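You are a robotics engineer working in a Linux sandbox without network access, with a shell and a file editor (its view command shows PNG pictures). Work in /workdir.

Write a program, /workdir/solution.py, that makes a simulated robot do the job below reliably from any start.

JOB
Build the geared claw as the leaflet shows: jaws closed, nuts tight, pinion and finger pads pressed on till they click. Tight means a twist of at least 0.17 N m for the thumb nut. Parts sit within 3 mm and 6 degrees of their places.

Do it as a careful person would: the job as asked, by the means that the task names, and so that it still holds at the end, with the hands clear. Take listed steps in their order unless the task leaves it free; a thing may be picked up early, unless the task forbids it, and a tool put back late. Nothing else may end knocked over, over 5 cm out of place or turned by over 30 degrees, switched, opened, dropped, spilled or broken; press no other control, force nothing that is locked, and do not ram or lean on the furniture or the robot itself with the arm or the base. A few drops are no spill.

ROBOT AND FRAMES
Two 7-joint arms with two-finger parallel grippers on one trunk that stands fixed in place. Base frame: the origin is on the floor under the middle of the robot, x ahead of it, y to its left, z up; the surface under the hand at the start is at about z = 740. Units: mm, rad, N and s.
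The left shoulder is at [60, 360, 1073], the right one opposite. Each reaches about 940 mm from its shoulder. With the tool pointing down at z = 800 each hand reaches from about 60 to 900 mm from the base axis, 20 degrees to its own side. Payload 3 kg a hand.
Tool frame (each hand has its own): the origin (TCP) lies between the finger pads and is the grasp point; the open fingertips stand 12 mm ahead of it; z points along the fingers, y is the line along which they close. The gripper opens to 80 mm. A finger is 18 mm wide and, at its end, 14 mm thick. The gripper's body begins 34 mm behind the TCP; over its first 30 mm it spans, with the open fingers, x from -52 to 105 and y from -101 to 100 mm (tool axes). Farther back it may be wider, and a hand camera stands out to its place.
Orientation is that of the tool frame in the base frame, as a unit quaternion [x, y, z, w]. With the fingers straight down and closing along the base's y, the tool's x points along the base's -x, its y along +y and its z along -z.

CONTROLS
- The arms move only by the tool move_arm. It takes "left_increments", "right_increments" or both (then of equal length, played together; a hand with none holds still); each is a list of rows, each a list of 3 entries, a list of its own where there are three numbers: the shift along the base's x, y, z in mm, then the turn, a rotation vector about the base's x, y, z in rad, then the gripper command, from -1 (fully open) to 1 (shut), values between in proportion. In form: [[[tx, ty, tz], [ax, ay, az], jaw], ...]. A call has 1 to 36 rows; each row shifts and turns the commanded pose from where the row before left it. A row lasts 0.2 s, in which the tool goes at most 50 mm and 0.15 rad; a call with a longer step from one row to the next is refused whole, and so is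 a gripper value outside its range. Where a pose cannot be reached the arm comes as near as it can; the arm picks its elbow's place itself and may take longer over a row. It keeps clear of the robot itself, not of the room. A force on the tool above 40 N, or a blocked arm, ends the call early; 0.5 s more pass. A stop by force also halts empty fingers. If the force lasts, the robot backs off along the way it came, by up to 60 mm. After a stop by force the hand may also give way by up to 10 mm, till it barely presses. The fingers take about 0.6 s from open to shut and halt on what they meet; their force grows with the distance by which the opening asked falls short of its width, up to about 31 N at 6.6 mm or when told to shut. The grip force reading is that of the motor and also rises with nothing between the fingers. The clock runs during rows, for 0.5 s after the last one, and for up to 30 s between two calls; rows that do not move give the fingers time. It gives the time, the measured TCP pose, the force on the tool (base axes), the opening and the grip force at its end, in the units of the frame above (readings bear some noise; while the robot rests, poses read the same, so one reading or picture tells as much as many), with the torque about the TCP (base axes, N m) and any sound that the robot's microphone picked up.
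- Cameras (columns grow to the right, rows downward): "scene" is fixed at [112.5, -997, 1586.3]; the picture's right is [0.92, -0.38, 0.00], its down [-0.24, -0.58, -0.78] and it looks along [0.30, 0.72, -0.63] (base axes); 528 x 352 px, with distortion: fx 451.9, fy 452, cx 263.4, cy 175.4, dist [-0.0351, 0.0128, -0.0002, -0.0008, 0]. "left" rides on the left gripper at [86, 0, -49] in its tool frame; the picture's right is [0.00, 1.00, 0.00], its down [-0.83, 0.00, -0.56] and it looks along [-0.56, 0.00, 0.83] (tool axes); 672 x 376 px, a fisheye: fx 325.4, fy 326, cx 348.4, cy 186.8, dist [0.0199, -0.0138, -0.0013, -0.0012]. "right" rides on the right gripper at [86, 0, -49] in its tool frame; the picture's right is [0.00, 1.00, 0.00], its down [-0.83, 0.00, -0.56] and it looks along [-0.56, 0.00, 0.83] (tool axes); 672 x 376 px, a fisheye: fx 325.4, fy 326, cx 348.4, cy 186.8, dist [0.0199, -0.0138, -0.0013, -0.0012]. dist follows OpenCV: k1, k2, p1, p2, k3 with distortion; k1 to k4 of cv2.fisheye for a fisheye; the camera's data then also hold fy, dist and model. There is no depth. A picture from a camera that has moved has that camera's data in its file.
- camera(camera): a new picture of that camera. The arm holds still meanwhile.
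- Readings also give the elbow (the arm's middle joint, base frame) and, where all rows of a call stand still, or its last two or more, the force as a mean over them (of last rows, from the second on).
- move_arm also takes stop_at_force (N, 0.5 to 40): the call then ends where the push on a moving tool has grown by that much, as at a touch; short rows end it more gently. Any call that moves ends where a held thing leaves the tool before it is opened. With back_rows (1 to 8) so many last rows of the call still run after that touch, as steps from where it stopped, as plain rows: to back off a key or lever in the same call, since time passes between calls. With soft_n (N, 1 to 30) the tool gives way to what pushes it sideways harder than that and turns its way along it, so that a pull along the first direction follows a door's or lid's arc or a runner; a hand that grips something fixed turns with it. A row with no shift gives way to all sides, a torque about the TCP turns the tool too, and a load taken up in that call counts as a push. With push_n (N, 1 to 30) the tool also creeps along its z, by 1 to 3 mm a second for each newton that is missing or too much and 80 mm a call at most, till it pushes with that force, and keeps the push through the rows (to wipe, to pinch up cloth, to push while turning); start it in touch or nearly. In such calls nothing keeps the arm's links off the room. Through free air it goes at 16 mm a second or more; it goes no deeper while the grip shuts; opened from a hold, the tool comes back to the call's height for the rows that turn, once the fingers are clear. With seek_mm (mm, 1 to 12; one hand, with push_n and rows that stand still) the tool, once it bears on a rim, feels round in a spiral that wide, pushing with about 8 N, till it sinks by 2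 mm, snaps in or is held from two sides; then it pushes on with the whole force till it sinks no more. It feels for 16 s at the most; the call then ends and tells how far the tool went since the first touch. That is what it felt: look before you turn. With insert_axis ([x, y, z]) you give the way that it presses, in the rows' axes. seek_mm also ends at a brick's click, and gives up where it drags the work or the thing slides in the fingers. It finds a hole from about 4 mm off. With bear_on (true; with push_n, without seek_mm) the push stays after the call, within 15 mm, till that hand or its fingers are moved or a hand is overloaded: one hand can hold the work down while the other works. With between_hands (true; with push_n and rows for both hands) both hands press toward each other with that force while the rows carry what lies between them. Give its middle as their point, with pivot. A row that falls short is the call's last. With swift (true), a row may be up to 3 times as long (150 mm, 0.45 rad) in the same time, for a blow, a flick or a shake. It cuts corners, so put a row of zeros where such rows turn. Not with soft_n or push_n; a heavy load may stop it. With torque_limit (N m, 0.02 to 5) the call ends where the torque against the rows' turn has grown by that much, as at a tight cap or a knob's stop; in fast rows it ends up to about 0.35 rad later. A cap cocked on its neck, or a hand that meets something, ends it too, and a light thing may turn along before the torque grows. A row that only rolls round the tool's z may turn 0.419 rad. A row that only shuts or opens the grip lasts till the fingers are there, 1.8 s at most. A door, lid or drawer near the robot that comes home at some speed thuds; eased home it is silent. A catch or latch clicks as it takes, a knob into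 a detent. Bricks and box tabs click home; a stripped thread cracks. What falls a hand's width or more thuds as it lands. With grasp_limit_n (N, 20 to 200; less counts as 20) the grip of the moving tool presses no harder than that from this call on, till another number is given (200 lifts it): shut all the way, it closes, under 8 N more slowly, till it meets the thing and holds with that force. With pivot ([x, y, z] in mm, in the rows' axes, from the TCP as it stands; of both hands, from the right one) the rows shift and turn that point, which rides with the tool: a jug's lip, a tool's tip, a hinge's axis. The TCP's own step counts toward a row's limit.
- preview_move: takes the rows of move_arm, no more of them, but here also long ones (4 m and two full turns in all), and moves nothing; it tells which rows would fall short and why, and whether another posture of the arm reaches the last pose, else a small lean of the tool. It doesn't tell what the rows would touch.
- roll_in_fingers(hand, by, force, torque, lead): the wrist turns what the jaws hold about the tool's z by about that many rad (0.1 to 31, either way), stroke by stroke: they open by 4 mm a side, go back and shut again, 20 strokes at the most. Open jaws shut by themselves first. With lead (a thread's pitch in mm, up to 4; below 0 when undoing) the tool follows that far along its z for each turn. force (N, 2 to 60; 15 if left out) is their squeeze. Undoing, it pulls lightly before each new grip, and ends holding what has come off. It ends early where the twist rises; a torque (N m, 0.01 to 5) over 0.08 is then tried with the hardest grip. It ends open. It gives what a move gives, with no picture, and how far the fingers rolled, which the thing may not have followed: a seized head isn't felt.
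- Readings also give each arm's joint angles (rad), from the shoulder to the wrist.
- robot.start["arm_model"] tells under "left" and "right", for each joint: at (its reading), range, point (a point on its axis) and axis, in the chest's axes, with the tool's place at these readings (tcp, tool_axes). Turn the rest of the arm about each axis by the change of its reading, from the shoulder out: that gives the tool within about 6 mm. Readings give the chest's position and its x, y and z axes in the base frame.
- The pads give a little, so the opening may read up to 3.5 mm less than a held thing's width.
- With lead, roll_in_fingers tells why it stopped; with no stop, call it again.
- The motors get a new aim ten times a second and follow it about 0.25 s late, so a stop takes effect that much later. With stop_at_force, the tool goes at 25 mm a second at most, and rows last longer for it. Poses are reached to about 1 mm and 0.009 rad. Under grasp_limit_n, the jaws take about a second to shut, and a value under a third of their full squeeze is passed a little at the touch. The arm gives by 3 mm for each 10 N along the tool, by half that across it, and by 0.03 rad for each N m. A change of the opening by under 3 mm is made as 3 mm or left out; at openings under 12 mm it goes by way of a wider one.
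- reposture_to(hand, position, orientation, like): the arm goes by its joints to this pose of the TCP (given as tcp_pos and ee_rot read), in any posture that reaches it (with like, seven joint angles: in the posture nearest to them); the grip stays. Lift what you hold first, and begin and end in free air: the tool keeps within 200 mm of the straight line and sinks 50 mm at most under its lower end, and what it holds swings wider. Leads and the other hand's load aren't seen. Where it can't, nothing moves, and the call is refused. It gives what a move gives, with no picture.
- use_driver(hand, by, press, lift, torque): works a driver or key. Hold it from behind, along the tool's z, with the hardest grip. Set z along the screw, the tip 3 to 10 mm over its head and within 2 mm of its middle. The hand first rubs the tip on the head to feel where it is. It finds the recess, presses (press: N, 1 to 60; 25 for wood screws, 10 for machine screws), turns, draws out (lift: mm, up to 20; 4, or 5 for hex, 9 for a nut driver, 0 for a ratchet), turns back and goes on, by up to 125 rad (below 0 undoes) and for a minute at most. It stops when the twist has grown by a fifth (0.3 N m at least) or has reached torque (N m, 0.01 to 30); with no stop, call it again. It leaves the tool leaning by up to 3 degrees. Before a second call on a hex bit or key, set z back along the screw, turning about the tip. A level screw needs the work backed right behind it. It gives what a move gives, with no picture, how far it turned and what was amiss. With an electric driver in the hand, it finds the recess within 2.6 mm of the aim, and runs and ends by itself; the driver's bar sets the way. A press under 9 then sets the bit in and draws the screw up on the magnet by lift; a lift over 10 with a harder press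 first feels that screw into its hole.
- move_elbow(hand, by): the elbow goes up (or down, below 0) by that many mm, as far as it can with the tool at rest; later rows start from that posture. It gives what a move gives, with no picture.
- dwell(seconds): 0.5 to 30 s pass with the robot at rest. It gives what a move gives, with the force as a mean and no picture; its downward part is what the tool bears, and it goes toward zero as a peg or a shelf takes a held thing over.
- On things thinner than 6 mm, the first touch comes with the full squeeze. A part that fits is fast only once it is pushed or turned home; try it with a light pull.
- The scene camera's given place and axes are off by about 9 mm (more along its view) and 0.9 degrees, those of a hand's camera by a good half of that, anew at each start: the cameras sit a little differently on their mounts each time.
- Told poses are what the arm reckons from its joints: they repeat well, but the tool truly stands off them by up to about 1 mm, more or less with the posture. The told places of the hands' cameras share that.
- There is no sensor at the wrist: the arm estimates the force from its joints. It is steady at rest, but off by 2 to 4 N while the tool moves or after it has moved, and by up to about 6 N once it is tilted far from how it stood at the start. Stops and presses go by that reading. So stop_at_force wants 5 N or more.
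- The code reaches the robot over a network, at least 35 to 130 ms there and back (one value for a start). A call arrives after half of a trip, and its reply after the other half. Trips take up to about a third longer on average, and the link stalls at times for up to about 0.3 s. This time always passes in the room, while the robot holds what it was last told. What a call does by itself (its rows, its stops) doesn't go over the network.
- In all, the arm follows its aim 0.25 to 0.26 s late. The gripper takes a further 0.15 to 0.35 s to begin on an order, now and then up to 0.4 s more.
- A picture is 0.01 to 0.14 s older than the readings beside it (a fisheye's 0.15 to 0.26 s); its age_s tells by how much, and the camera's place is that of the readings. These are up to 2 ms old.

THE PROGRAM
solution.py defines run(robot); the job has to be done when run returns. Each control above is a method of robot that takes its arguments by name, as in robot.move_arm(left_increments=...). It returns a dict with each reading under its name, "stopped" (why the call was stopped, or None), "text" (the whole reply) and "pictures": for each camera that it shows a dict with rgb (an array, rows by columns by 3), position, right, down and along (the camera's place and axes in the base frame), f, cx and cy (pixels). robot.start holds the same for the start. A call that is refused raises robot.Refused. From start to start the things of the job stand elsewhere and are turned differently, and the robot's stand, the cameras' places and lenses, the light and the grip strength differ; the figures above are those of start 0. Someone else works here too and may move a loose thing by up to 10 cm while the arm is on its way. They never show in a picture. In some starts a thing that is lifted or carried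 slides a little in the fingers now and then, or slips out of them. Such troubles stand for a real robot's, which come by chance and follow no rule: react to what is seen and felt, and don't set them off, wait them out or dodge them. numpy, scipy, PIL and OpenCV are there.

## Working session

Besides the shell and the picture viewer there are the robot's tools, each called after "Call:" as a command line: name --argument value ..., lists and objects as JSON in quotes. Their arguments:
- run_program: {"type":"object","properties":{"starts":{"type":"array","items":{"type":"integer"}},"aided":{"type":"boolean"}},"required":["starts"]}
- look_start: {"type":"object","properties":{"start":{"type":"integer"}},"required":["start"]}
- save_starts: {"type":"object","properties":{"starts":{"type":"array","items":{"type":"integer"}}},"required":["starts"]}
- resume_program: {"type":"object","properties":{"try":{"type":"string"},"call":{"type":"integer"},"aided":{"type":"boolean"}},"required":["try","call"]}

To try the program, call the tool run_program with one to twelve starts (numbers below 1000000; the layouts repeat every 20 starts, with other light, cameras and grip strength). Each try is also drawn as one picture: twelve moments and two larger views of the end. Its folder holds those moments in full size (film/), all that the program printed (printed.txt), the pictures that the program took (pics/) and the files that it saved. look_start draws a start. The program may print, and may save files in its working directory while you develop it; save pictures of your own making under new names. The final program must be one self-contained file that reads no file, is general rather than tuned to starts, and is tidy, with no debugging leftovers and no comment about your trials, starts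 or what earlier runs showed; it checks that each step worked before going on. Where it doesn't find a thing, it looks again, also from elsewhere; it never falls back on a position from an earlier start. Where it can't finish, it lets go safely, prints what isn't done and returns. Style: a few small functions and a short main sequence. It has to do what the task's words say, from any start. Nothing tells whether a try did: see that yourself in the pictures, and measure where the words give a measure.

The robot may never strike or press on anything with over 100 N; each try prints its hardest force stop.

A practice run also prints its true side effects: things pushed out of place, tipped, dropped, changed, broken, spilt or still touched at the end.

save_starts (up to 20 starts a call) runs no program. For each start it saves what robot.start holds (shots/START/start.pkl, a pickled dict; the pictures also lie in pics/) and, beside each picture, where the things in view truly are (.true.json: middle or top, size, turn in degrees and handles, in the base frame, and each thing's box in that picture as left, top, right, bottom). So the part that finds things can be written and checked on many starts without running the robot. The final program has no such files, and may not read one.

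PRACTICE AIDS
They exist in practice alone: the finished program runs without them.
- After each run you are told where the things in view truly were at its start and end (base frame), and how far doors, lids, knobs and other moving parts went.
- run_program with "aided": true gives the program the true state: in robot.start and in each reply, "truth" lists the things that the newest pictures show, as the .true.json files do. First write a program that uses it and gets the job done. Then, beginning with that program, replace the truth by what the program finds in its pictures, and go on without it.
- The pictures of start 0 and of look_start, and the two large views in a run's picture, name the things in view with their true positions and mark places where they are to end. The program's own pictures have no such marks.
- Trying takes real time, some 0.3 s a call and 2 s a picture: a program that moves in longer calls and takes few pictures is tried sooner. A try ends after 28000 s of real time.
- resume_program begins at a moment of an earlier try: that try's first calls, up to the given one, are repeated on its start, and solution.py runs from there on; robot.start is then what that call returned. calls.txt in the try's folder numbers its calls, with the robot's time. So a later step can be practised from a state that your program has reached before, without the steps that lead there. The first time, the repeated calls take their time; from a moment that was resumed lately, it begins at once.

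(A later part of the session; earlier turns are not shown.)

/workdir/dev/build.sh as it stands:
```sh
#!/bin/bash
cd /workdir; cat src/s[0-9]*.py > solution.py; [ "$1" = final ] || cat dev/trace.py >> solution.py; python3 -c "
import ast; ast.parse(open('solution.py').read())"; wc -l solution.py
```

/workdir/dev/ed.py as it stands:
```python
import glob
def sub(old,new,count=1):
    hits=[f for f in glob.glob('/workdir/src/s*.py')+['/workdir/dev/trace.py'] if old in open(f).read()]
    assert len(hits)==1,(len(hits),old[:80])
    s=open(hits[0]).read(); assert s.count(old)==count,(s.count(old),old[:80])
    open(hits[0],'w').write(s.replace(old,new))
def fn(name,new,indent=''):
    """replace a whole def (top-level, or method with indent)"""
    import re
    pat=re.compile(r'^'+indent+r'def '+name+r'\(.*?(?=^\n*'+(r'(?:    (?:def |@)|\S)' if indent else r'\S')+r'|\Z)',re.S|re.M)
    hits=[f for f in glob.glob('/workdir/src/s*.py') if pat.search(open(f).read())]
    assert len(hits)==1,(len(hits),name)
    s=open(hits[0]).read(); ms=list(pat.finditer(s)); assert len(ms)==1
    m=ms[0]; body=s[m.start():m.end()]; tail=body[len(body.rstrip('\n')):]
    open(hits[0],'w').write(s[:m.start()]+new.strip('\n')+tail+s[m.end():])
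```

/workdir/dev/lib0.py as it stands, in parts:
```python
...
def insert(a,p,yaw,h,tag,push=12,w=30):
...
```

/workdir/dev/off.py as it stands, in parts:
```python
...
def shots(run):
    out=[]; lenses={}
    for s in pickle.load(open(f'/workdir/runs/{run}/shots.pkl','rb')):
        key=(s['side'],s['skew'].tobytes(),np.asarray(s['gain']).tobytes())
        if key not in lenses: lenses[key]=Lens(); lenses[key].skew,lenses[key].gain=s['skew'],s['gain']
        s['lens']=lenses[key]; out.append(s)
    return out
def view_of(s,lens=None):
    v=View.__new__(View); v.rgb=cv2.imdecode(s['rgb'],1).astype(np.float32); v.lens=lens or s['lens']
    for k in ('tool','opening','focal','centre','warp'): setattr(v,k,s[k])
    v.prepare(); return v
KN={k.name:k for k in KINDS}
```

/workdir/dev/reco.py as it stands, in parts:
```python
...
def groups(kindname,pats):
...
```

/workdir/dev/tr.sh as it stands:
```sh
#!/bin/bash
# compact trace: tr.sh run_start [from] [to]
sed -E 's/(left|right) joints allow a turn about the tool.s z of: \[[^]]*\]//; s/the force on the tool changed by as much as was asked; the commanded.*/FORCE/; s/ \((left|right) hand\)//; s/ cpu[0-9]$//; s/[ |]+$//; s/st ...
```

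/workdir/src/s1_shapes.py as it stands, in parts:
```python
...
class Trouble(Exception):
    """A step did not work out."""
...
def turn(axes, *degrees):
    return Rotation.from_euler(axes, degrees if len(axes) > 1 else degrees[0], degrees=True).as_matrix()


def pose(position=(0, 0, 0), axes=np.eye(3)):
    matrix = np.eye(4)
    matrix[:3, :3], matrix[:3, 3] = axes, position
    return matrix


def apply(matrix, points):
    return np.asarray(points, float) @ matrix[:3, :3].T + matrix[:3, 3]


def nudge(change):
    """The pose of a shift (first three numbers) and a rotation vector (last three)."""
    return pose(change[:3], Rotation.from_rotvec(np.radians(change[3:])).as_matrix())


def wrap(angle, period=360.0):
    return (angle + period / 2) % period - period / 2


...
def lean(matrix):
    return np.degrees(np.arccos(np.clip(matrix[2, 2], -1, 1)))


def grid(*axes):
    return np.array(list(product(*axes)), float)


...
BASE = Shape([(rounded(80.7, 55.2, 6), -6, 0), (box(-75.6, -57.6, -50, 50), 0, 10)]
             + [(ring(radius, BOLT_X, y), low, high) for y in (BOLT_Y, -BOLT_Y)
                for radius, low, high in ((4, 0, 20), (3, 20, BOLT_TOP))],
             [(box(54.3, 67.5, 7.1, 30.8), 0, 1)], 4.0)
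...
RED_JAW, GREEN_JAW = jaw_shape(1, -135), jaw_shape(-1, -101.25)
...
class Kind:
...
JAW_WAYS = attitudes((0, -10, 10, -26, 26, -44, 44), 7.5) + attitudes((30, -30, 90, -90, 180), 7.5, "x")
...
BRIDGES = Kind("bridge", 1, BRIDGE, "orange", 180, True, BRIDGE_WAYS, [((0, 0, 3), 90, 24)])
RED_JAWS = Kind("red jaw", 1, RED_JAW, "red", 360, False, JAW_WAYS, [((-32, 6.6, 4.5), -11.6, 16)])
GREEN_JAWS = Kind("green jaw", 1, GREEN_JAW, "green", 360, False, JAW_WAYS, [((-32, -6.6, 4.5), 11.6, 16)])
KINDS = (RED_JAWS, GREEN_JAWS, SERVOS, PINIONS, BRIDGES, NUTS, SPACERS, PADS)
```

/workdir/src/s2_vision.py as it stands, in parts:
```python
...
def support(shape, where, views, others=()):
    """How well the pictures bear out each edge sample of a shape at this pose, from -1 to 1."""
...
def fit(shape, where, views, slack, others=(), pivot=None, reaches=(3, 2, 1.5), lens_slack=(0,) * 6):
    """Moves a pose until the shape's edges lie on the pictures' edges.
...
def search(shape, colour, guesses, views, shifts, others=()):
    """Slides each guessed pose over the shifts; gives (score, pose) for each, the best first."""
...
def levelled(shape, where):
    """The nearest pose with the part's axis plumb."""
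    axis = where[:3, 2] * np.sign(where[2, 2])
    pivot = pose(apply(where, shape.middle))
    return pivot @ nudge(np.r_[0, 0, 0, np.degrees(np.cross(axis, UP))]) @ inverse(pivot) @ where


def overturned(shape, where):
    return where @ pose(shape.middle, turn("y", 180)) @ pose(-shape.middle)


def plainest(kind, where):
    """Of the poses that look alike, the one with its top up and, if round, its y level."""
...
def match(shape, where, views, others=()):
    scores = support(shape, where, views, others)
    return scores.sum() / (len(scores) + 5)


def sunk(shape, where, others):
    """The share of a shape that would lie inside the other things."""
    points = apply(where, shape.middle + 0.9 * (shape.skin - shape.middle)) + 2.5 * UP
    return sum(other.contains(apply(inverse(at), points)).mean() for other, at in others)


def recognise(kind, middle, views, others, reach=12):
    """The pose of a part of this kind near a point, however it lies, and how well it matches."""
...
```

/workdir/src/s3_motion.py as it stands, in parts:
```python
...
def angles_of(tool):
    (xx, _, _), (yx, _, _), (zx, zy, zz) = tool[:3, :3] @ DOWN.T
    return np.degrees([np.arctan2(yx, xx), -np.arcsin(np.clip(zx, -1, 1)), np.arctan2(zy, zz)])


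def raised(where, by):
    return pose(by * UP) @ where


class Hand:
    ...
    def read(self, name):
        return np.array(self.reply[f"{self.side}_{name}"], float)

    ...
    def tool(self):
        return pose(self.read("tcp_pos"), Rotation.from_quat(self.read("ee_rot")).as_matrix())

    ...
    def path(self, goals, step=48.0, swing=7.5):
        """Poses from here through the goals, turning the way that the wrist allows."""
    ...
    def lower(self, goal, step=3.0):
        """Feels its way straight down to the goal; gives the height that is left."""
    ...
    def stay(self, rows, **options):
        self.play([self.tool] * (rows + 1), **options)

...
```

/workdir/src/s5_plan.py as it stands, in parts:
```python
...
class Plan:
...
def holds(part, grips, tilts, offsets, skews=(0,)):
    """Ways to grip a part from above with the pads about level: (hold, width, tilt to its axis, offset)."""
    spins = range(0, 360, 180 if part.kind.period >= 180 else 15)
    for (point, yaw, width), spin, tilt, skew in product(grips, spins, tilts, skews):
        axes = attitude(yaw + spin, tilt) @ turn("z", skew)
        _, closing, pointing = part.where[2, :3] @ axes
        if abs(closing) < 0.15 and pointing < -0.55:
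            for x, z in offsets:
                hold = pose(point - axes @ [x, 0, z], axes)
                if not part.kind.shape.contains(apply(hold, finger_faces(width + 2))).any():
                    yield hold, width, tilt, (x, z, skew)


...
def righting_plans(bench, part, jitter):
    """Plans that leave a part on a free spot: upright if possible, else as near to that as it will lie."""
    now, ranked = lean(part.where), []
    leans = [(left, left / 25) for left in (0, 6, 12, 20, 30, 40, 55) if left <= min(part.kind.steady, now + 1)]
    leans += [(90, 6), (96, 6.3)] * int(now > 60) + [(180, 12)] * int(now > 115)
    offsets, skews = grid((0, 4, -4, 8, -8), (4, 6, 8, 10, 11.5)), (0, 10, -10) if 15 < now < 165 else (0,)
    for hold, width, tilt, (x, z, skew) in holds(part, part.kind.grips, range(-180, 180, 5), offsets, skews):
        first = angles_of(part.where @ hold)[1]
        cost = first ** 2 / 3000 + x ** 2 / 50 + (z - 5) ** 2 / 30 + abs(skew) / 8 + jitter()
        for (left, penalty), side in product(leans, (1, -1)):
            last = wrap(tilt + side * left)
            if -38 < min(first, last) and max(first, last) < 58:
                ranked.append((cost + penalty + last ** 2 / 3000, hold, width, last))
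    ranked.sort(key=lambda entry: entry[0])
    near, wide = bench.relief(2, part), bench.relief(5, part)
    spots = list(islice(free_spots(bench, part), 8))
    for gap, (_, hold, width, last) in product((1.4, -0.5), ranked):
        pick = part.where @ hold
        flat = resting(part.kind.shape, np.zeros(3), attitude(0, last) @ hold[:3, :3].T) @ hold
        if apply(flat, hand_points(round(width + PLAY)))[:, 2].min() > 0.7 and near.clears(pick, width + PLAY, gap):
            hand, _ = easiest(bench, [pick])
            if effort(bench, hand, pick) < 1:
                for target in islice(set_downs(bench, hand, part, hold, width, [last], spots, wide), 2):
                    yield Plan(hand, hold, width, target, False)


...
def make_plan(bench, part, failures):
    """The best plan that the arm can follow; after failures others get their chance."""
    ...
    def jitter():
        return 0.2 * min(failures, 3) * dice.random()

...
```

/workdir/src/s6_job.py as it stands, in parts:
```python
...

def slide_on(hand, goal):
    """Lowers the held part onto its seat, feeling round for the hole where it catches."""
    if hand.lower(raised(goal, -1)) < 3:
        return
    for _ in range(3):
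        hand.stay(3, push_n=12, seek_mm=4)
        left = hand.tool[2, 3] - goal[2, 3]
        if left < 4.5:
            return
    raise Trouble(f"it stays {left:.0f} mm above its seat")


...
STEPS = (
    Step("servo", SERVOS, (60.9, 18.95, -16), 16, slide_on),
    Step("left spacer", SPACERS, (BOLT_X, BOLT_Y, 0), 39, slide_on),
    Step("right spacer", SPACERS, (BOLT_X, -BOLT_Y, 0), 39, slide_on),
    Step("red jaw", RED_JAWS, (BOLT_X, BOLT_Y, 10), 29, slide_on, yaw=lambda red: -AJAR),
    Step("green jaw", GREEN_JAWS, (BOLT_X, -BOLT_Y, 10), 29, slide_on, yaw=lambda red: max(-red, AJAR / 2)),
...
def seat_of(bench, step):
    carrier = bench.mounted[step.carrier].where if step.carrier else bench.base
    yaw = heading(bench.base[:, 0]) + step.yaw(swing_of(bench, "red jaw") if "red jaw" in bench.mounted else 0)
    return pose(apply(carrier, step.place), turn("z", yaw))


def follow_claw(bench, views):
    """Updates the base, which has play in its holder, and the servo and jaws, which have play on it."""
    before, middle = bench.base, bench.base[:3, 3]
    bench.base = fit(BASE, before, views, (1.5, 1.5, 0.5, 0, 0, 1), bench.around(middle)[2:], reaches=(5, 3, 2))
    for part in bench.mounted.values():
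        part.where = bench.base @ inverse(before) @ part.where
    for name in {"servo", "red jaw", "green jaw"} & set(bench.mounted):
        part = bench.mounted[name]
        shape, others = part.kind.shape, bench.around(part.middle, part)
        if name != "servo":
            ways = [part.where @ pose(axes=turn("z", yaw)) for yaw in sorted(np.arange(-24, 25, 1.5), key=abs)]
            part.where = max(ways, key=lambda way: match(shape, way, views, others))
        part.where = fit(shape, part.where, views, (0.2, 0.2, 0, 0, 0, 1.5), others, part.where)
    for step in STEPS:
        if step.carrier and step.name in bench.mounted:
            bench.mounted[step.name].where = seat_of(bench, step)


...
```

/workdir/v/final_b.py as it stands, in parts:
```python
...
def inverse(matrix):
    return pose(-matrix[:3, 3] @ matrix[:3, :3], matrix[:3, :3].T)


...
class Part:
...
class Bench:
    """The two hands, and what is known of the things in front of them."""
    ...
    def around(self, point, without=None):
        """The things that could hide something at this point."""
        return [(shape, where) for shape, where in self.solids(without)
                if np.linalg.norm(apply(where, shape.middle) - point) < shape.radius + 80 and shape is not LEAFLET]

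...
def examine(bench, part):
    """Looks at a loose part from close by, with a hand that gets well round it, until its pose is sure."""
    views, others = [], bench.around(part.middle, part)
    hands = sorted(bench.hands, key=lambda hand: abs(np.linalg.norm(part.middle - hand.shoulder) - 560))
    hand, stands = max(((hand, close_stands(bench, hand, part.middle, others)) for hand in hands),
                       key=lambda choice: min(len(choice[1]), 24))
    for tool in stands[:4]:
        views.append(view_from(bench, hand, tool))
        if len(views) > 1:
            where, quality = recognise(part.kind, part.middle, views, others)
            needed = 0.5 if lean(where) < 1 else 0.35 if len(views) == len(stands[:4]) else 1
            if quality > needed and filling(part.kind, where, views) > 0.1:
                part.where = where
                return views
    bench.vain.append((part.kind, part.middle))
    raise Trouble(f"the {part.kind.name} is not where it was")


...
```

View /workdir/v/a.png

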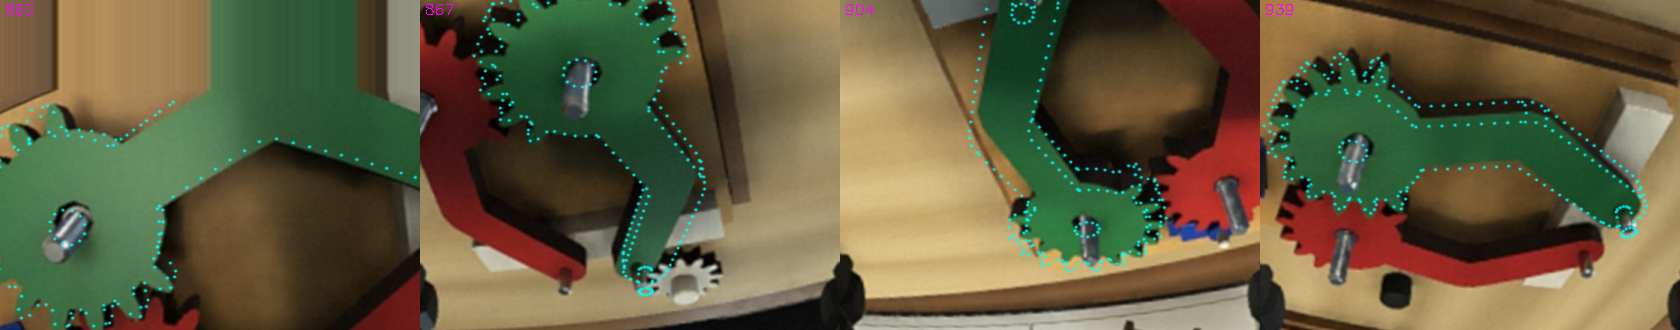

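```bash
cd /workdir; F='s/ (pin|bri|thu|fin|leaflet)\([^)]*\)?//g; s/ the (left|right) tool went since the first touch:/ went/; s/\| stopped in row 3.*/SANK/; s/ ser\([^)]*\)//'; W=190 dev/tr.sh 031_start160 | awk '/===== red jaw 1/,/===== green jaw 0/' | sed -E "$F"; W=190 dev/tr.sh 031_start163 | awk '/===== green jaw 1/,/===== bridge 0/' | sed -E "$F" | tail -22;  W=190 dev/tr.sh 031_start171 | awk '/===== red jaw 0/,/===== green jaw 0/' | sed -E "$F" | grep -v "reach_for\|reposture"
```

```text
[447] ===== red jaw 1 call 177
[486] examine 2 views (516.1,7.6,754.2|y-1.4,l0.0) q0.69 fill0.86
[486] make_plan left seats=True pick(484.3,15.0,768.2|[-13. -0. -0.]) e0.49 place(456.4,-88.4,802.4|[-14. 0. 0.]) e0.55 grip[0. 0. 9.5] lean>0
[497] reach_for refit [ 0.09 0.19 -0. ]
[501] pick_up w15.0 held[-32.81 -0.03 13.62]
[504] check_load d[ 0.57 0.02 -0.56] rot[ 0. -0.2 -0.09] m0.73
[504] follow_claw (469.9,-120.8,778.5|y-0.3,l0.0)
[506] goal (457.3,-89.1,801.6|[-14. 0. -0.]) at (457.9,-88.5,835.1|[-14. 0. 0.])
[509] #192 l {'saf': 7} [457.0,-89.5,811.9] F [-0.1,1.4,0.1] w 15.0 stopped in row 10: FORCE
[510] #193 l {'saf': 7} [457.0,-89.6,812.1] F [0.4,0.9,-0.8] w 15.0 stopped in row 3: FORCE
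[528] #194 l {'push_n': 12,'seek_mm': 4} [456.7,-85.8,802.3] F [7.0,-5.7,5.7] w 15.0 went [-0.7,3.7,0.1]
[528] check_load d[ 0.02 0.02 -0.14] rot[-0. -0.15 0.03] m0.56
[544] follow_claw (469.8,-119.7,778.4|y0.6,l0.0)
[544] misfit inf
[544] TROUBLE it does not sit right
[598] survey red(487.9,-95.1,788.8|y-4.8,l0.0) gre(529.9,-310.2,762.2|y0.0,l0.0) thu
[598] ===== red jaw 2 call 226
[631] #228 reposture_to l {} [385.3,-42.2,993.7] F [0.6,-0.1,0.2] w 80.0
[644] examine 2 views (487.9,-95.0,788.4|y-4.9,l0.0) q0.71 fill0.77
[644] follow_claw (469.6,-119.4,778.2|y0.5,l0.0)
[644] misfit 1.58
[644] misfit 1.58
[644] ===== green jaw 0 call 233
[1089] make_plan left seats=True pick(511.1,166.4,767.5|[-20. 0. -0.]) e0.33 place(657.3,-51.4,801.6|[-166. 0. 0.]) e0.72 grip[0. 0. 9.] lean>0
[1102] reach_for refit [ 0.48 -0.2 0.65]
[1106] pick_up w15.1 held[32.25 -0.03 12.93]
[1112] check_load d[-0.01 -0.04 -0.06] rot[-0. 0.1 0.06] m0.70
[1112] follow_claw (671.5,-20.0,777.7|y-0.3,l0.0) red(17.8,24.1,10.0|y-1.7,l0.0)
[1115] goal (658.6,-51.5,800.6|[-167. -0. -0.]) at (658.8,-51.5,834.3|[-167. -0. -0.])
[1117] #315 l {'saf': 7} [659.5,-51.2,811.7] F [1.3,-0.3,0.9] w 15.1 stopped in row 10: FORCE
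[1118] #316 l {'saf': 7} [658.5,-51.3,810.8] F [0.5,-0.1,0.6] w 15.1 stopped in row 4: FORCE
[1136] #317 l {'push_n': 12,'seek_mm': 4} [657.1,-47.9,801.2] F [-5.3,-8.8,10.0] w 15.1 went [-1.1,3.8,-0.4]
[1136] check_load d[-0.1 0.11 -0.36] rot[0. 0.19 0.07] m0.58
[1150] follow_claw (670.1,-18.2,778.0|y0.1,l0.0) red(18.7,24.1,10.0|y-1.3,l0.0)
[1150] misfit inf
[1150] TROUBLE it does not sit right
[1205] survey gre(688.5,-42.0,788.4|y-2.3,l0.0) f
[1205] ===== green jaw 2 call 349
[1249] examine 2 views (688.5,-42.8,789.2|y-2.6,l0.0) q0.69 fill0.61
[1249] follow_claw (670.5,-18.8,778.3|y-0.0,l0.0) red(18.8,24.1,10.0|y-1.3,l0.0)
[1249] misfit 1.76
[1249] misfit 1.76
[1266] follow_claw (670.5,-18.9,778.3|y-0.0,l0.0) red(18.8,24.2,10.0|y-1.3,l0.0) gre(18.5,-23.6,10.0|y-2.4,l0.0)
[1290] follow_claw (670.3,-19.0,778.3|y-0.0,l0.0) red(18.6,24.3,10.0|y0.4,l0.0) gre(18.5,-23.6,10.0|y-0.4,l0.0)
[1290] ===== bridge 0 call 367
[349] ===== red jaw 0 call 129
[359] examine 2 views (629.7,120.1,761.8|y-0.1,l0.0) q0.72 fill0.87
[359] make_plan left seats=True pick(597.7,126.8,775.8|[-12. -0. 0.]) e0.39 place(558.0,-38.3,801.8|[-14. -0. 0.]) e0.48 grip[0. 0. 9.5] lean>0
[374] pick_up w15.0 held[-32.7 -0.03 14.41]
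[376] INJECTED DROP at (570.4,13.9,864.7|[-13. -0. -0.])
[380] TROUBLE it has slipped out of the fingers
[435] survey red(602.0,11.4,758.3|y1.4,l10.8) gre(630.2,-259.9,762.0|y0.2,l0.0)
[435] ===== red jaw 1 call 167
[545] examine 4 views (601.8,10.7,758.8|y1.3,l11.1) q0.69 fill0.83 cpu148
[545] make_plan left seats=False pick(610.5,26.2,768.0|[-110. -0. 0.]) e0.40 place(449.2,131.1,771.6|[-100. 10. 0.]) e0.39 grip[-22.29 -35.38 5.93] lean>4
[585] TROUBLE the grip on the red jaw is not right
[647] survey red(598.7,8.3,758.9|y2.2,l10.9) gre(630.1,-261.4,762.1|y0.1,l0.0)
[647] ===== red jaw 2 call 208
[756] examine 4 views (599.0,8.4,758.7|y2.1,l11.1) q0.72 fill0.83 cpu136
[756] make_plan left seats=False pick(607.4,23.5,769.6|[-110. 0. -0.]) e0.39 place(448.9,130.8,773.2|[-100. 10. 0.]) e0.39 grip[-22.32 -35.19 7.6 ] lean>4
[797] #223 l {} [607.1,23.2,838.8] F [-2.2,-1.7,-1.1] w 0.0 stopped in row 8: the held thing left the tool; the commanded pose is now the measured one
[797] TROUBLE it has slipped out of the fingers
[856] survey red(600.4,-0.3,767.4|y-5.3,l32.0) gre(629.5,-261.4,761.8|y0.0,l0.0) thu
[856] ===== red jaw 3 call 249
[971] examine 4 views (600.3,-0.3,767.7|y-5.7,l31.9) q0.55 fill0.70 cpu157
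[1004] make_plan left seats=False pick(592.7,-13.8,790.7|[-130. 0. -0.]) e0.41 place(443.0,120.6,795.0|[-60. 23. 0.]) e0.12 grip[ 3.83 -33.75 25.56] lean>21
[1015] TROUBLE the grip on the red jaw is not right
[1073] survey red(599.4,1.1,767.3|y-2.0,l31.4) gre(629.9,-261.3,762.6|y0.0,l0.0)
[1073] ===== red jaw 4 call 291
[1183] examine 4 views (599.3,1.0,767.5|y-2.2,l31.5) q0.65 fill0.79 cpu133
[1217] make_plan right seats=False pick(599.8,-3.3,791.9|[100. 0. -0.]) e0.39 place(443.7,131.8,773.8|[160. -30. 0.]) e0.49 grip[-18.82 29.17 27.1 ] lean>2
[1231] pick_up w43.5 held[-3.85 -0.31 23.59]
[1258] examine 2 views (429.5,137.6,753.9|y56.4,l0.0) q0.70 fill0.85
[1258] make_plan left seats=True pick(406.3,114.6,767.4|[-135. -0. -0.]) e0.56 place(558.0,-38.3,801.3|[166. -0. 0.]) e0.76 grip[ 0. -0. 9.] lean>0
[1273] pick_up w14.7 held[32.46 0.03 12.88]
[1276] check_load d[-0.82 0.06 4.26] rot[ 0.22 -2.35 -0.09] m0.76
[1276] follow_claw (570.1,-69.1,778.0|y0.0,l0.0)
[1279] goal (557.4,-37.3,803.8|[166. 2. 0.]) at (556.9,-37.0,836.2|[166. 2. 0.])
[1280] #327 l {'saf': 7} [558.1,-37.6,832.4] F [-1.5,-0.8,-1.1] w 14.7 stopped in row 4: FORCE
[1282] #328 l {'saf': 7} [557.3,-37.5,830.9] F [-3.1,-1.8,-1.1] w 14.7 stopped in row 3: FORCE
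[1283] #329 l {'saf': 7} [557.9,-36.8,830.7] F [-2.4,-1.7,0.5] w 14.7 stopped in row 3: FORCE
[1291] #330 l {'push_n': 12,'seek_mm': 4} [557.8,-41.2,803.7] F [-2.1,-1.4,1.4] w 14.7 went [0.0,-4.2,-26.8] SANK
[1291] check_load d[-0.17 0.04 -1.18] rot[0. 1.46 0.16] m0.67
[1305] follow_claw (570.5,-68.7,777.9|y-0.1,l0.0)
[1305] misfit inf
[1305] TROUBLE it does not sit right
[1362] survey red(589.4,-49.2,787.7|y-2.4,l0.0) gre(630.1,-261.4,762.2|y0.1,l0.0) thu
[1362] ===== red jaw 5 call 361
[1406] examine 2 views (589.3,-49.2,788.5|y-2.4,l0.0) q0.73 fill0.75
[1406] make_plan right seats=True pick(557.6,-41.3,800.0|[166. -0. -0.]) e0.61 place(557.4,-37.0,799.4|[166. 0. 0.]) e0.61 grip[ 0. -0. 7.] lean>0
[1425] pick_up w15.0 held[32.76 0.03 10.85]
[1428] check_load d[-0.74 -0.17 0.02] rot[-0. -0.03 -0.37] m0.77
[1428] follow_claw (570.1,-69.1,777.4|y-0.3,l0.0)
[1430] goal (557.8,-37.4,798.3|[166. 0. -0.]) at (558.3,-37.2,830.9|[166. 0. 0.])
[1432] #377 r {'saf': 7} [557.5,-37.5,826.7] F [0.5,1.5,-1.3] w 15.0 stopped in row 5: FORCE
[1433] #378 r {'saf': 7} [557.7,-37.5,826.3] F [1.2,0.9,-0.6] w 15.0 stopped in row 2: FORCE
[1438] #379 r {'push_n': 12,'seek_mm': 4} [558.8,-39.9,798.6] F [0.1,0.4,0.0] w 15.0 went [1.0,-2.4,-27.7] SANK
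[1438] check_load d[-0.16 0.28 -0.7 ] rot[-0. 0.96 0.48] m0.66
[1452] follow_claw (571.4,-69.4,778.0|y0.0,l0.0)
[1452] misfit 1.69
[1452] ===== green jaw 0 call 386
```

```bash
cd /workdir; cat > /tmp/t.py <<'E'
exec(open('/workdir/dev/off.py').read())
import os
steps=np.arange(-8,8.1,0.5); SH=grid(steps,steps,[0])
rows=[]
for run in sys.argv[1:]:
    S=shots(run); groups=[]
    for i,s in enumerate(S):
        if s['tag']=='put_on' and S[i-1]['tag']!='put_on': groups.append([s])
        elif s['tag'] in('look_at_claw','<listcomp>') and i+1<len(S) and S[i+1]['tag']==s['tag'] and (not groups or groups[-1][-1] is not s): groups.append([s,S[i+1]])
    out=''
    for g in groups:
        s=g[0]; vs=[view_of(x) for x in g]; before=s['base']
        parts=[(KN[n].shape,w) for n,w in s['parts'] if not(s['load'] and n==s['load'][0] and np.linalg.norm((w-before)[:2,3])>70)]
        if s['load']: parts.append((KN[s['load'][0]].shape,s['tool']@s['load'][1]))
        others=[(sh,w) for sh,w in parts if np.linalg.norm(apply(w,sh.middle)-before[:3,3])<sh.radius+80]
        F=lambda st:fit(BASE,st,vs,(1.5,1.5,.5,0,0,1),others,reaches=(5,3,2))
        a=F(before); ma=match(BASE,a,vs,others)
        rng=np.random.default_rng(len(rows)); d=rng.uniform(0,6.3); off=pose([4*np.cos(d),4*np.sin(d),0])@a
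        res=[]
        for st in (before,off):
            b=F(search(BASE,'orange',[st],vs,SH,others)[0][1]); res+=[np.linalg.norm((a-b)[:3,3]),match(BASE,b,vs,others)-ma]
        c=F(off); res+=[np.linalg.norm((a-c)[:3,3]),match(BASE,c,vs,others)-ma]
        rows.append([len(g),ma]+res)
        if res[0]>1 and res[1]>-0.03: print(run,int(s['clock']),s['step'],len(g),np.round(rows[-1],2))
R=np.array(rows)
for n in (1,2):
    r=R[R[:,0]==n]; print(n,len(r),'match',np.percentile(r[:,1],[0,10,50]).round(2),'search strays',(r[:,2]>1).mean().round(2),'shoved: search finds',(r[:,4]<1).mean().round(2),'plain finds',(r[:,6]<1).mean().round(2),'plain deficit',np.percentile(r[r[:,6]>1,7],[10,50,90,100]).round(2))
E
(python3 /tmp/t.py 031_start171 030_start165 030_start167 029_start153 > /tmp/a.txt & python3 /tmp/t.py 030_start168 030_start174 030_start179 029_start163 > /tmp/b.txt; wait); cat /tmp/a.txt /tmp/b.txt
```

```text
031_start171 1276 red jaw 1 [ 1.    0.34  4.28  0.35  4.27  0.35  2.76 -0.05]
031_start171 1300 red jaw 2 [2.   0.36 4.16 0.27 4.16 0.27 4.16 0.27]
031_start171 1427 red jaw 1 [ 1.    0.38  3.72  0.32  3.72  0.31  3.42 -0.14]
031_start171 1447 red jaw 2 [ 2.    0.46  2.63  0.22  2.64  0.22  3.92 -0.13]
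1 42 match [0.34 0.59 0.65] search strays 0.05 shoved: search finds 0.81 plain finds 0.07 plain deficit [-0.39 -0.24 -0.14 -0.03]
2 59 match [0.36 0.58 0.64] search strays 0.03 shoved: search finds 0.97 plain finds 0.15 plain deficit [-0.38 -0.3  -0.15  0.27]
1 45 match [0.56 0.6  0.66] search strays 0.0 shoved: search finds 0.8 plain finds 0.0 plain deficit [-0.43 -0.28 -0.19 -0.14]
2 64 match [0.54 0.58 0.64] search strays 0.0 shoved: search finds 1.0 plain finds 0.09 plain deficit [-0.42 -0.31 -0.17 -0.07]
```

```bash
cd /workdir; cat > /tmp/e.py <<'E'
import sys; sys.path.insert(0,'/workdir/dev')
from ed import *
sub('''    before, middle = bench.base, bench.base[:3, 3]
    bench.base = fit(BASE, before, views, (1.5, 1.5, 0.5, 0, 0, 1), bench.around(middle)[2:], reaches=(5, 3, 2))
''','''    before, others, sideways = bench.base, bench.around(bench.base[:3, 3])[2:], np.arange(-8, 8.1, 0.5)
    _, shoved = search(BASE, "orange", [before], views, grid(sideways, sideways, [0]), others)[0]
    near, far = (fit(BASE, start, views, (1.5, 1.5, 0.5, 0, 0, 1), others, reaches=(5, 3, 2))
                 for start in (before, shoved))
    bench.base = far if match(BASE, far, views, others) > match(BASE, near, views, others) + 0.05 else near
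''')
fn('recognise','''def recognise(kind, middle, views, others, reach=12, expected=()):
    """The pose of a part of this kind near a point, however it lies, and how well it matches."""
    def rated(where):
        scores = support(shape, where, views, others) - 2 * sunk(shape, where, others)
        return (scores - 0.3).sum(), scores.sum() / (len(scores) + 5), where

    def settled(where, reaches=(3, 2, 1.5)):
        where = fit(shape, where, views, (3, 3, 3, 12, 12, 12), others, reaches=reaches)
        if abs(wrap(lean(where), 180)) < min(7, 200 / shape.radius):
            where = fit(shape, levelled(shape, where), views, (2, 2, 2, 0, 0, 5), others)
        return rated(where)

    shape, long = kind.shape, kind.shape.radius > 30
    found = [settled(where) for where in expected if long]
    sideways = np.linspace(-reach, reach, 21)
    shifts = grid(sideways, sideways, np.arange(-12, 13, 2))
    for group in kind.ways:
        guesses = [pose(middle - way @ shape.middle, way) for way in group]
        found += [settled(where) for _, where in search(shape, kind.colour, guesses, views, shifts, others)[:2]]
        _, quality, where = max(found, key=lambda entry: entry[0])
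        if len(found) > 1 and quality > (0.55 if kind.period else 0.68) and (long or abs(where[2, 2]) > 0.999):
            break
    if long and quality < 0.55:
        pivot = pose(apply(where, shape.middle))
        found += [settled(pivot @ nudge(change) @ inverse(pivot) @ where, (6, 4, 3, 2, 1.5))
                  for change in grid([0], [0], [0], (0, -10, 10), (0, -10, 10), [0])]
        _, quality, where = max(found, key=lambda entry: entry[0])
    elif not long and abs(where[2, 2]) < 0.999:
        ends = (fit(shape, way, views, (3, 3, 3, 12, 12, 12), others, reaches=(4, 3, 2, 1.5))
                for way in (where, overturned(shape, where)))
        _, quality, where = max(map(rated, ends), key=lambda entry: entry[0])
    return plainest(kind, where), quality
''')
sub('''recognise(part.kind, part.middle, views, others)''','''recognise(part.kind, part.middle, views, others, expected=[part.where])''')
sub('''    spins = range(0, 360, 180 if part.kind.period >= 180 else 15)
''','''    spins, level = ((0, 180), 0.45) if part.kind.period >= 180 else (range(0, 360, 15), 0.15)
''')
sub('''if abs(closing) < 0.15 and pointing < -0.55:''','''if abs(closing) < level and pointing < -0.55:''')
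sub('''        first = angles_of(part.where @ hold)[1]
        cost = first ** 2 / 3000 +''','''        _, first, roll = angles_of(part.where @ hold)
        cost = first ** 2 / 3000 + max(abs(roll) - 10, 0) / 8 +''')
sub('''RED_JAWS = Kind("red jaw", 1, RED_JAW, "red", 360, False, JAW_WAYS, [((-32, 6.6, 4.5), -11.6, 16)])
GREEN_JAWS = Kind("green jaw", 1, GREEN_JAW, "green", 360, False, JAW_WAYS, [((-32, -6.6, 4.5), 11.6, 16)])
''','''RED_JAWS, GREEN_JAWS = (Kind(f"{colour} jaw", 1, shape, colour, 360, False, JAW_WAYS,
                             [((-32, 6.6 * side, 4.5), -11.6 * side, 16), ((-63, 0, 4.5), 33.3 * side, 16)])
                        for colour, shape, side in (("red", RED_JAW, 1), ("green", GREEN_JAW, -1)))
''')
fn('slide_on','''def slide_on(hand, goal):
    """Lowers the held part onto its seat; where it catches, pushes a little and then feels round for the hole."""
    left = hand.lower(raised(goal, -1)) - 1
    for urge in [dict(push_n=8)] + 3 * [dict(push_n=12, seek_mm=4)]:
        if left < (2 if urge["push_n"] == 8 else 4.5):
            return
        hand.stay(4, **urge)
        left = hand.tool[2, 3] - goal[2, 3]
    if left > 4.5:
        raise Trouble(f"it stays {left:.0f} mm above its seat")
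''')
E
python3 /tmp/e.py; grep -n "first \*\* 2" src/s5_plan.py | awk '{print length($0)}'; python3 -c "
import numpy as np
e=np.array([-48,9.85]);t=np.array([-85.5,-14.8]);d=e-t;print(np.degrees(np.arctan2(d[1],d[0])), e+(t-e)*0.4)"
```

```text
126
33.31825217378201 [-6.3e+01 -1.0e-02]
```

```bash
cd /workdir; cat > /tmp/e.py <<'E'
import sys; sys.path.insert(0,'/workdir/dev')
from ed import *
fn('slide_on','''def slide_on(hand, goal):
    """Lowers the held part onto its seat; where it catches, pushes a little and then feels round for the hole."""
    if hand.lower(raised(goal, -1)) < 3:
        return
    for urge in [dict(push_n=8)] + 3 * [dict(push_n=12, seek_mm=4)]:
        hand.stay(6 if "seek_mm" not in urge else 3, **urge)
        left = hand.tool[2, 3] - goal[2, 3]
        if left < 4.5:
            return
    raise Trouble(f"it stays {left:.0f} mm above its seat")
''')
sub('''        hand.stay(6 if "seek_mm" not in urge else 3, **urge)''','''        hand.stay(6, **urge)''')
sub('''        cost = first ** 2 / 3000 + max(abs(roll) - 10, 0) / 8 + x ** 2 / 50 + (z - 5) ** 2 / 30 + abs(skew) / 8 + jitter()
''','''        askew = abs(skew) + max(abs(roll) - 10, 0)
        cost = first ** 2 / 3000 + x ** 2 / 50 + (z - 5) ** 2 / 30 + askew / 8 + jitter()
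''')
E
python3 /tmp/e.py; cat > /tmp/t.py <<'E'
exec(open('/workdir/dev/off.py').read())
class R: start={}
verified=lambda *a:True
_rp=rescue_plans; USED=[]
def rescue_plans(*a):
    for p in _rp(*a): USED.append(1); yield p
for run in sys.argv[1:]:
    S=shots(run); i=0
    while i<len(S):
        j=i
        while j<len(S) and S[j]['tag']=='examine': j+=1
        if j-i>=3 and S[i]['step'] in('red jaw','green jaw','bridge'):
            s=S[i]; vs=[view_of(x) for x in S[i:j]][:4]; name=s['step']; k=[x.name for x in STEPS].index(name)
            b=Bench(R); b.base=b.board=s['base']; b.leaflet=pose([s['base'][0,3]+220,s['base'][1,3],740],turn('y',27))
            b.parts=[Part(KN[n],w) for n,w in s['parts']]; b.mounted={st.name:p for st,p in zip(STEPS[:k],b.parts)}
            part=[p for p in b.parts if p.kind.name==name][0]; others=b.around(part.middle,part); o=''
            for exp in ([part.where],()):
                t=time.time(); w,q=recognise(part.kind,part.middle,vs if exp==() else vs[:2],others,expected=exp); o+=f' l{lean(w):.0f} q{q:.2f} {time.time()-t:.0f}s;'
            part.where=w; part.seat=seat_of(b,STEPS[k]); USED.clear(); t=time.time()
            try:
                p=make_plan(b,part,0); o+=f' seats={p.seats} rescue={bool(USED)} pick{angles_of(w@p.hold).round(0)} at{p.hold[:3,3].round(0)} lean>{lean(p.target):.0f} {time.time()-t:.0f}s'
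            except Trouble: o+=' NOPLAN'
            print(run,int(s['clock']),name,o,flush=True)
        i=j+1
E
(python3 /tmp/t.py 031_start171 031_start160 031_start162 > /tmp/a.txt 2>&1 & python3 /tmp/t.py 031_start172 031_start163 031_start168 > /tmp/b.txt 2>&1; wait); cat /tmp/a.txt /tmp/b.txt
```

```text
Still running in the background as job /tmp/bash_jobs.1000/47908c2de8d7 (pid 14486).
```

```bash
cat /tmp/a.txt /tmp/b.txt
```

```text
031_start171 470 red jaw  l11 q0.68 2s; l11 q0.69 4s; seats=True rescue=False pick[-10.  -2. -11.] at[-32.   7.  16.] lean>0 0s
031_start171 682 red jaw  l11 q0.71 2s; l11 q0.71 4s; seats=False rescue=False pick[ -9.  -2. -11.] at[-36.   7.  16.] lean>0 2s
031_start171 891 red jaw  l32 q0.63 2s; l32 q0.60 55s; seats=False rescue=True pick[100.  -0.  -0.] at[-85. -21.  24.] lean>3 3s
031_start171 1109 red jaw  l31 q0.64 2s; l32 q0.65 58s; seats=False rescue=True pick[100.  -0.  -0.] at[  3. -16.  19.] lean>2 3s
031_start171 1571 green jaw  l11 q0.69 2s; l10 q0.68 4s; seats=True rescue=False pick[11. -7.  8.] at[-32.  -7.  14.] lean>0 0s
031_start171 1871 bridge  l38 q0.80 2s; l38 q0.80 25s; seats=False rescue=False pick[ 92. -38.   6.] at[-0. -0. 13.] lean>0 1s
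031_start160 639 red jaw  l0 q0.71 2s; l0 q0.68 4s; seats=True rescue=False pick[-16.   0.  -0.] at[-32.   7.  12.] lean>0 0s
031_start160 766 green jaw  l5 q0.68 3s; l5 q0.67 5s; seats=True rescue=False pick[13. -5.  0.] at[-32.  -7.  16.] lean>0 0s
031_start160 1076 bridge  l36 q0.82 2s; l36 q0.77 22s; seats=False rescue=False pick[96. -1.  4.] at[-0. -1.  9.] lean>12 1s
031_start162 406 red jaw  l27 q0.62 3s; l28 q0.64 41s; seats=False rescue=True pick[120.  -0.   0.] at[-89. -13.  26.] lean>9 8s
031_start172 555 green jaw  l35 q0.69 25s; l35 q0.69 55s; seats=False rescue=False pick[123.   6. -23.] at[-62.  -1.  10.] lean>6 1s
031_start172 862 green jaw  l10 q0.69 3s; l10 q0.67 60s; seats=True rescue=False pick[16. -5.  9.] at[-32.  -7.  12.] lean>0 0s
031_start172 1056 green jaw  l11 q0.69 3s; l10 q0.67 63s; seats=True rescue=False pick[16. -5.  9.] at[-32.  -7.  12.] lean>0 0s
031_start172 1250 green jaw  l10 q0.67 2s; l10 q0.65 58s; seats=True rescue=False pick[16. -5.  9.] at[-32.  -7.  12.] lean>0 0s
031_start172 1446 green jaw  l10 q0.71 2s; l10 q0.67 59s; seats=True rescue=False pick[16. -5.  9.] at[-32.  -7.  12.] lean>0 0s
031_start172 1640 green jaw  l10 q0.68 3s; l10 q0.66 65s; seats=True rescue=False pick[16. -5.  9.] at[-32.  -7.  12.] lean>0 0s
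031_start163 429 red jaw  l23 q0.63 3s; l23 q0.64 46s; seats=False rescue=True pick[130.  -0.  -0.] at[-1.  2.  7.] lean>12 13s
031_start163 575 red jaw  l3 q0.60 32s; l0 q0.66 62s; seats=True rescue=False pick[44.  0. -0.] at[-32.   7.  14.] lean>0 0s
031_start163 929 green jaw  l18 q0.70 3s; l17 q0.68 11s; seats=False rescue=False pick[ 6. -2. 11.] at[-30.  -6.  14.] lean>0 3s
031_start163 1414 bridge  l21 q0.80 2s; l21 q0.76 22s; seats=False rescue=False pick[ 90. -16.   0.] at[0. 1. 9.] lean>6 1s
031_start168 372 red jaw  l0 q0.70 3s; l0 q0.59 5s; seats=True rescue=False pick[-12.   0.  -0.] at[-32.   7.  12.] lean>0 0s
031_start168 508 green jaw  l30 q0.65 3s; l30 q0.65 37s; seats=False rescue=True pick[120.  -0.  -0.] at[ 13. -16.  11.] lean>18 2s
```

```bash
cd /workdir; dev/build.sh; cat dev/inject2.py >> solution.py; echo "DROP_KINDS, DROP_P, LAST = KINDS, 0.3, 11" >> solution.py
```

```text
1673 solution.py
```

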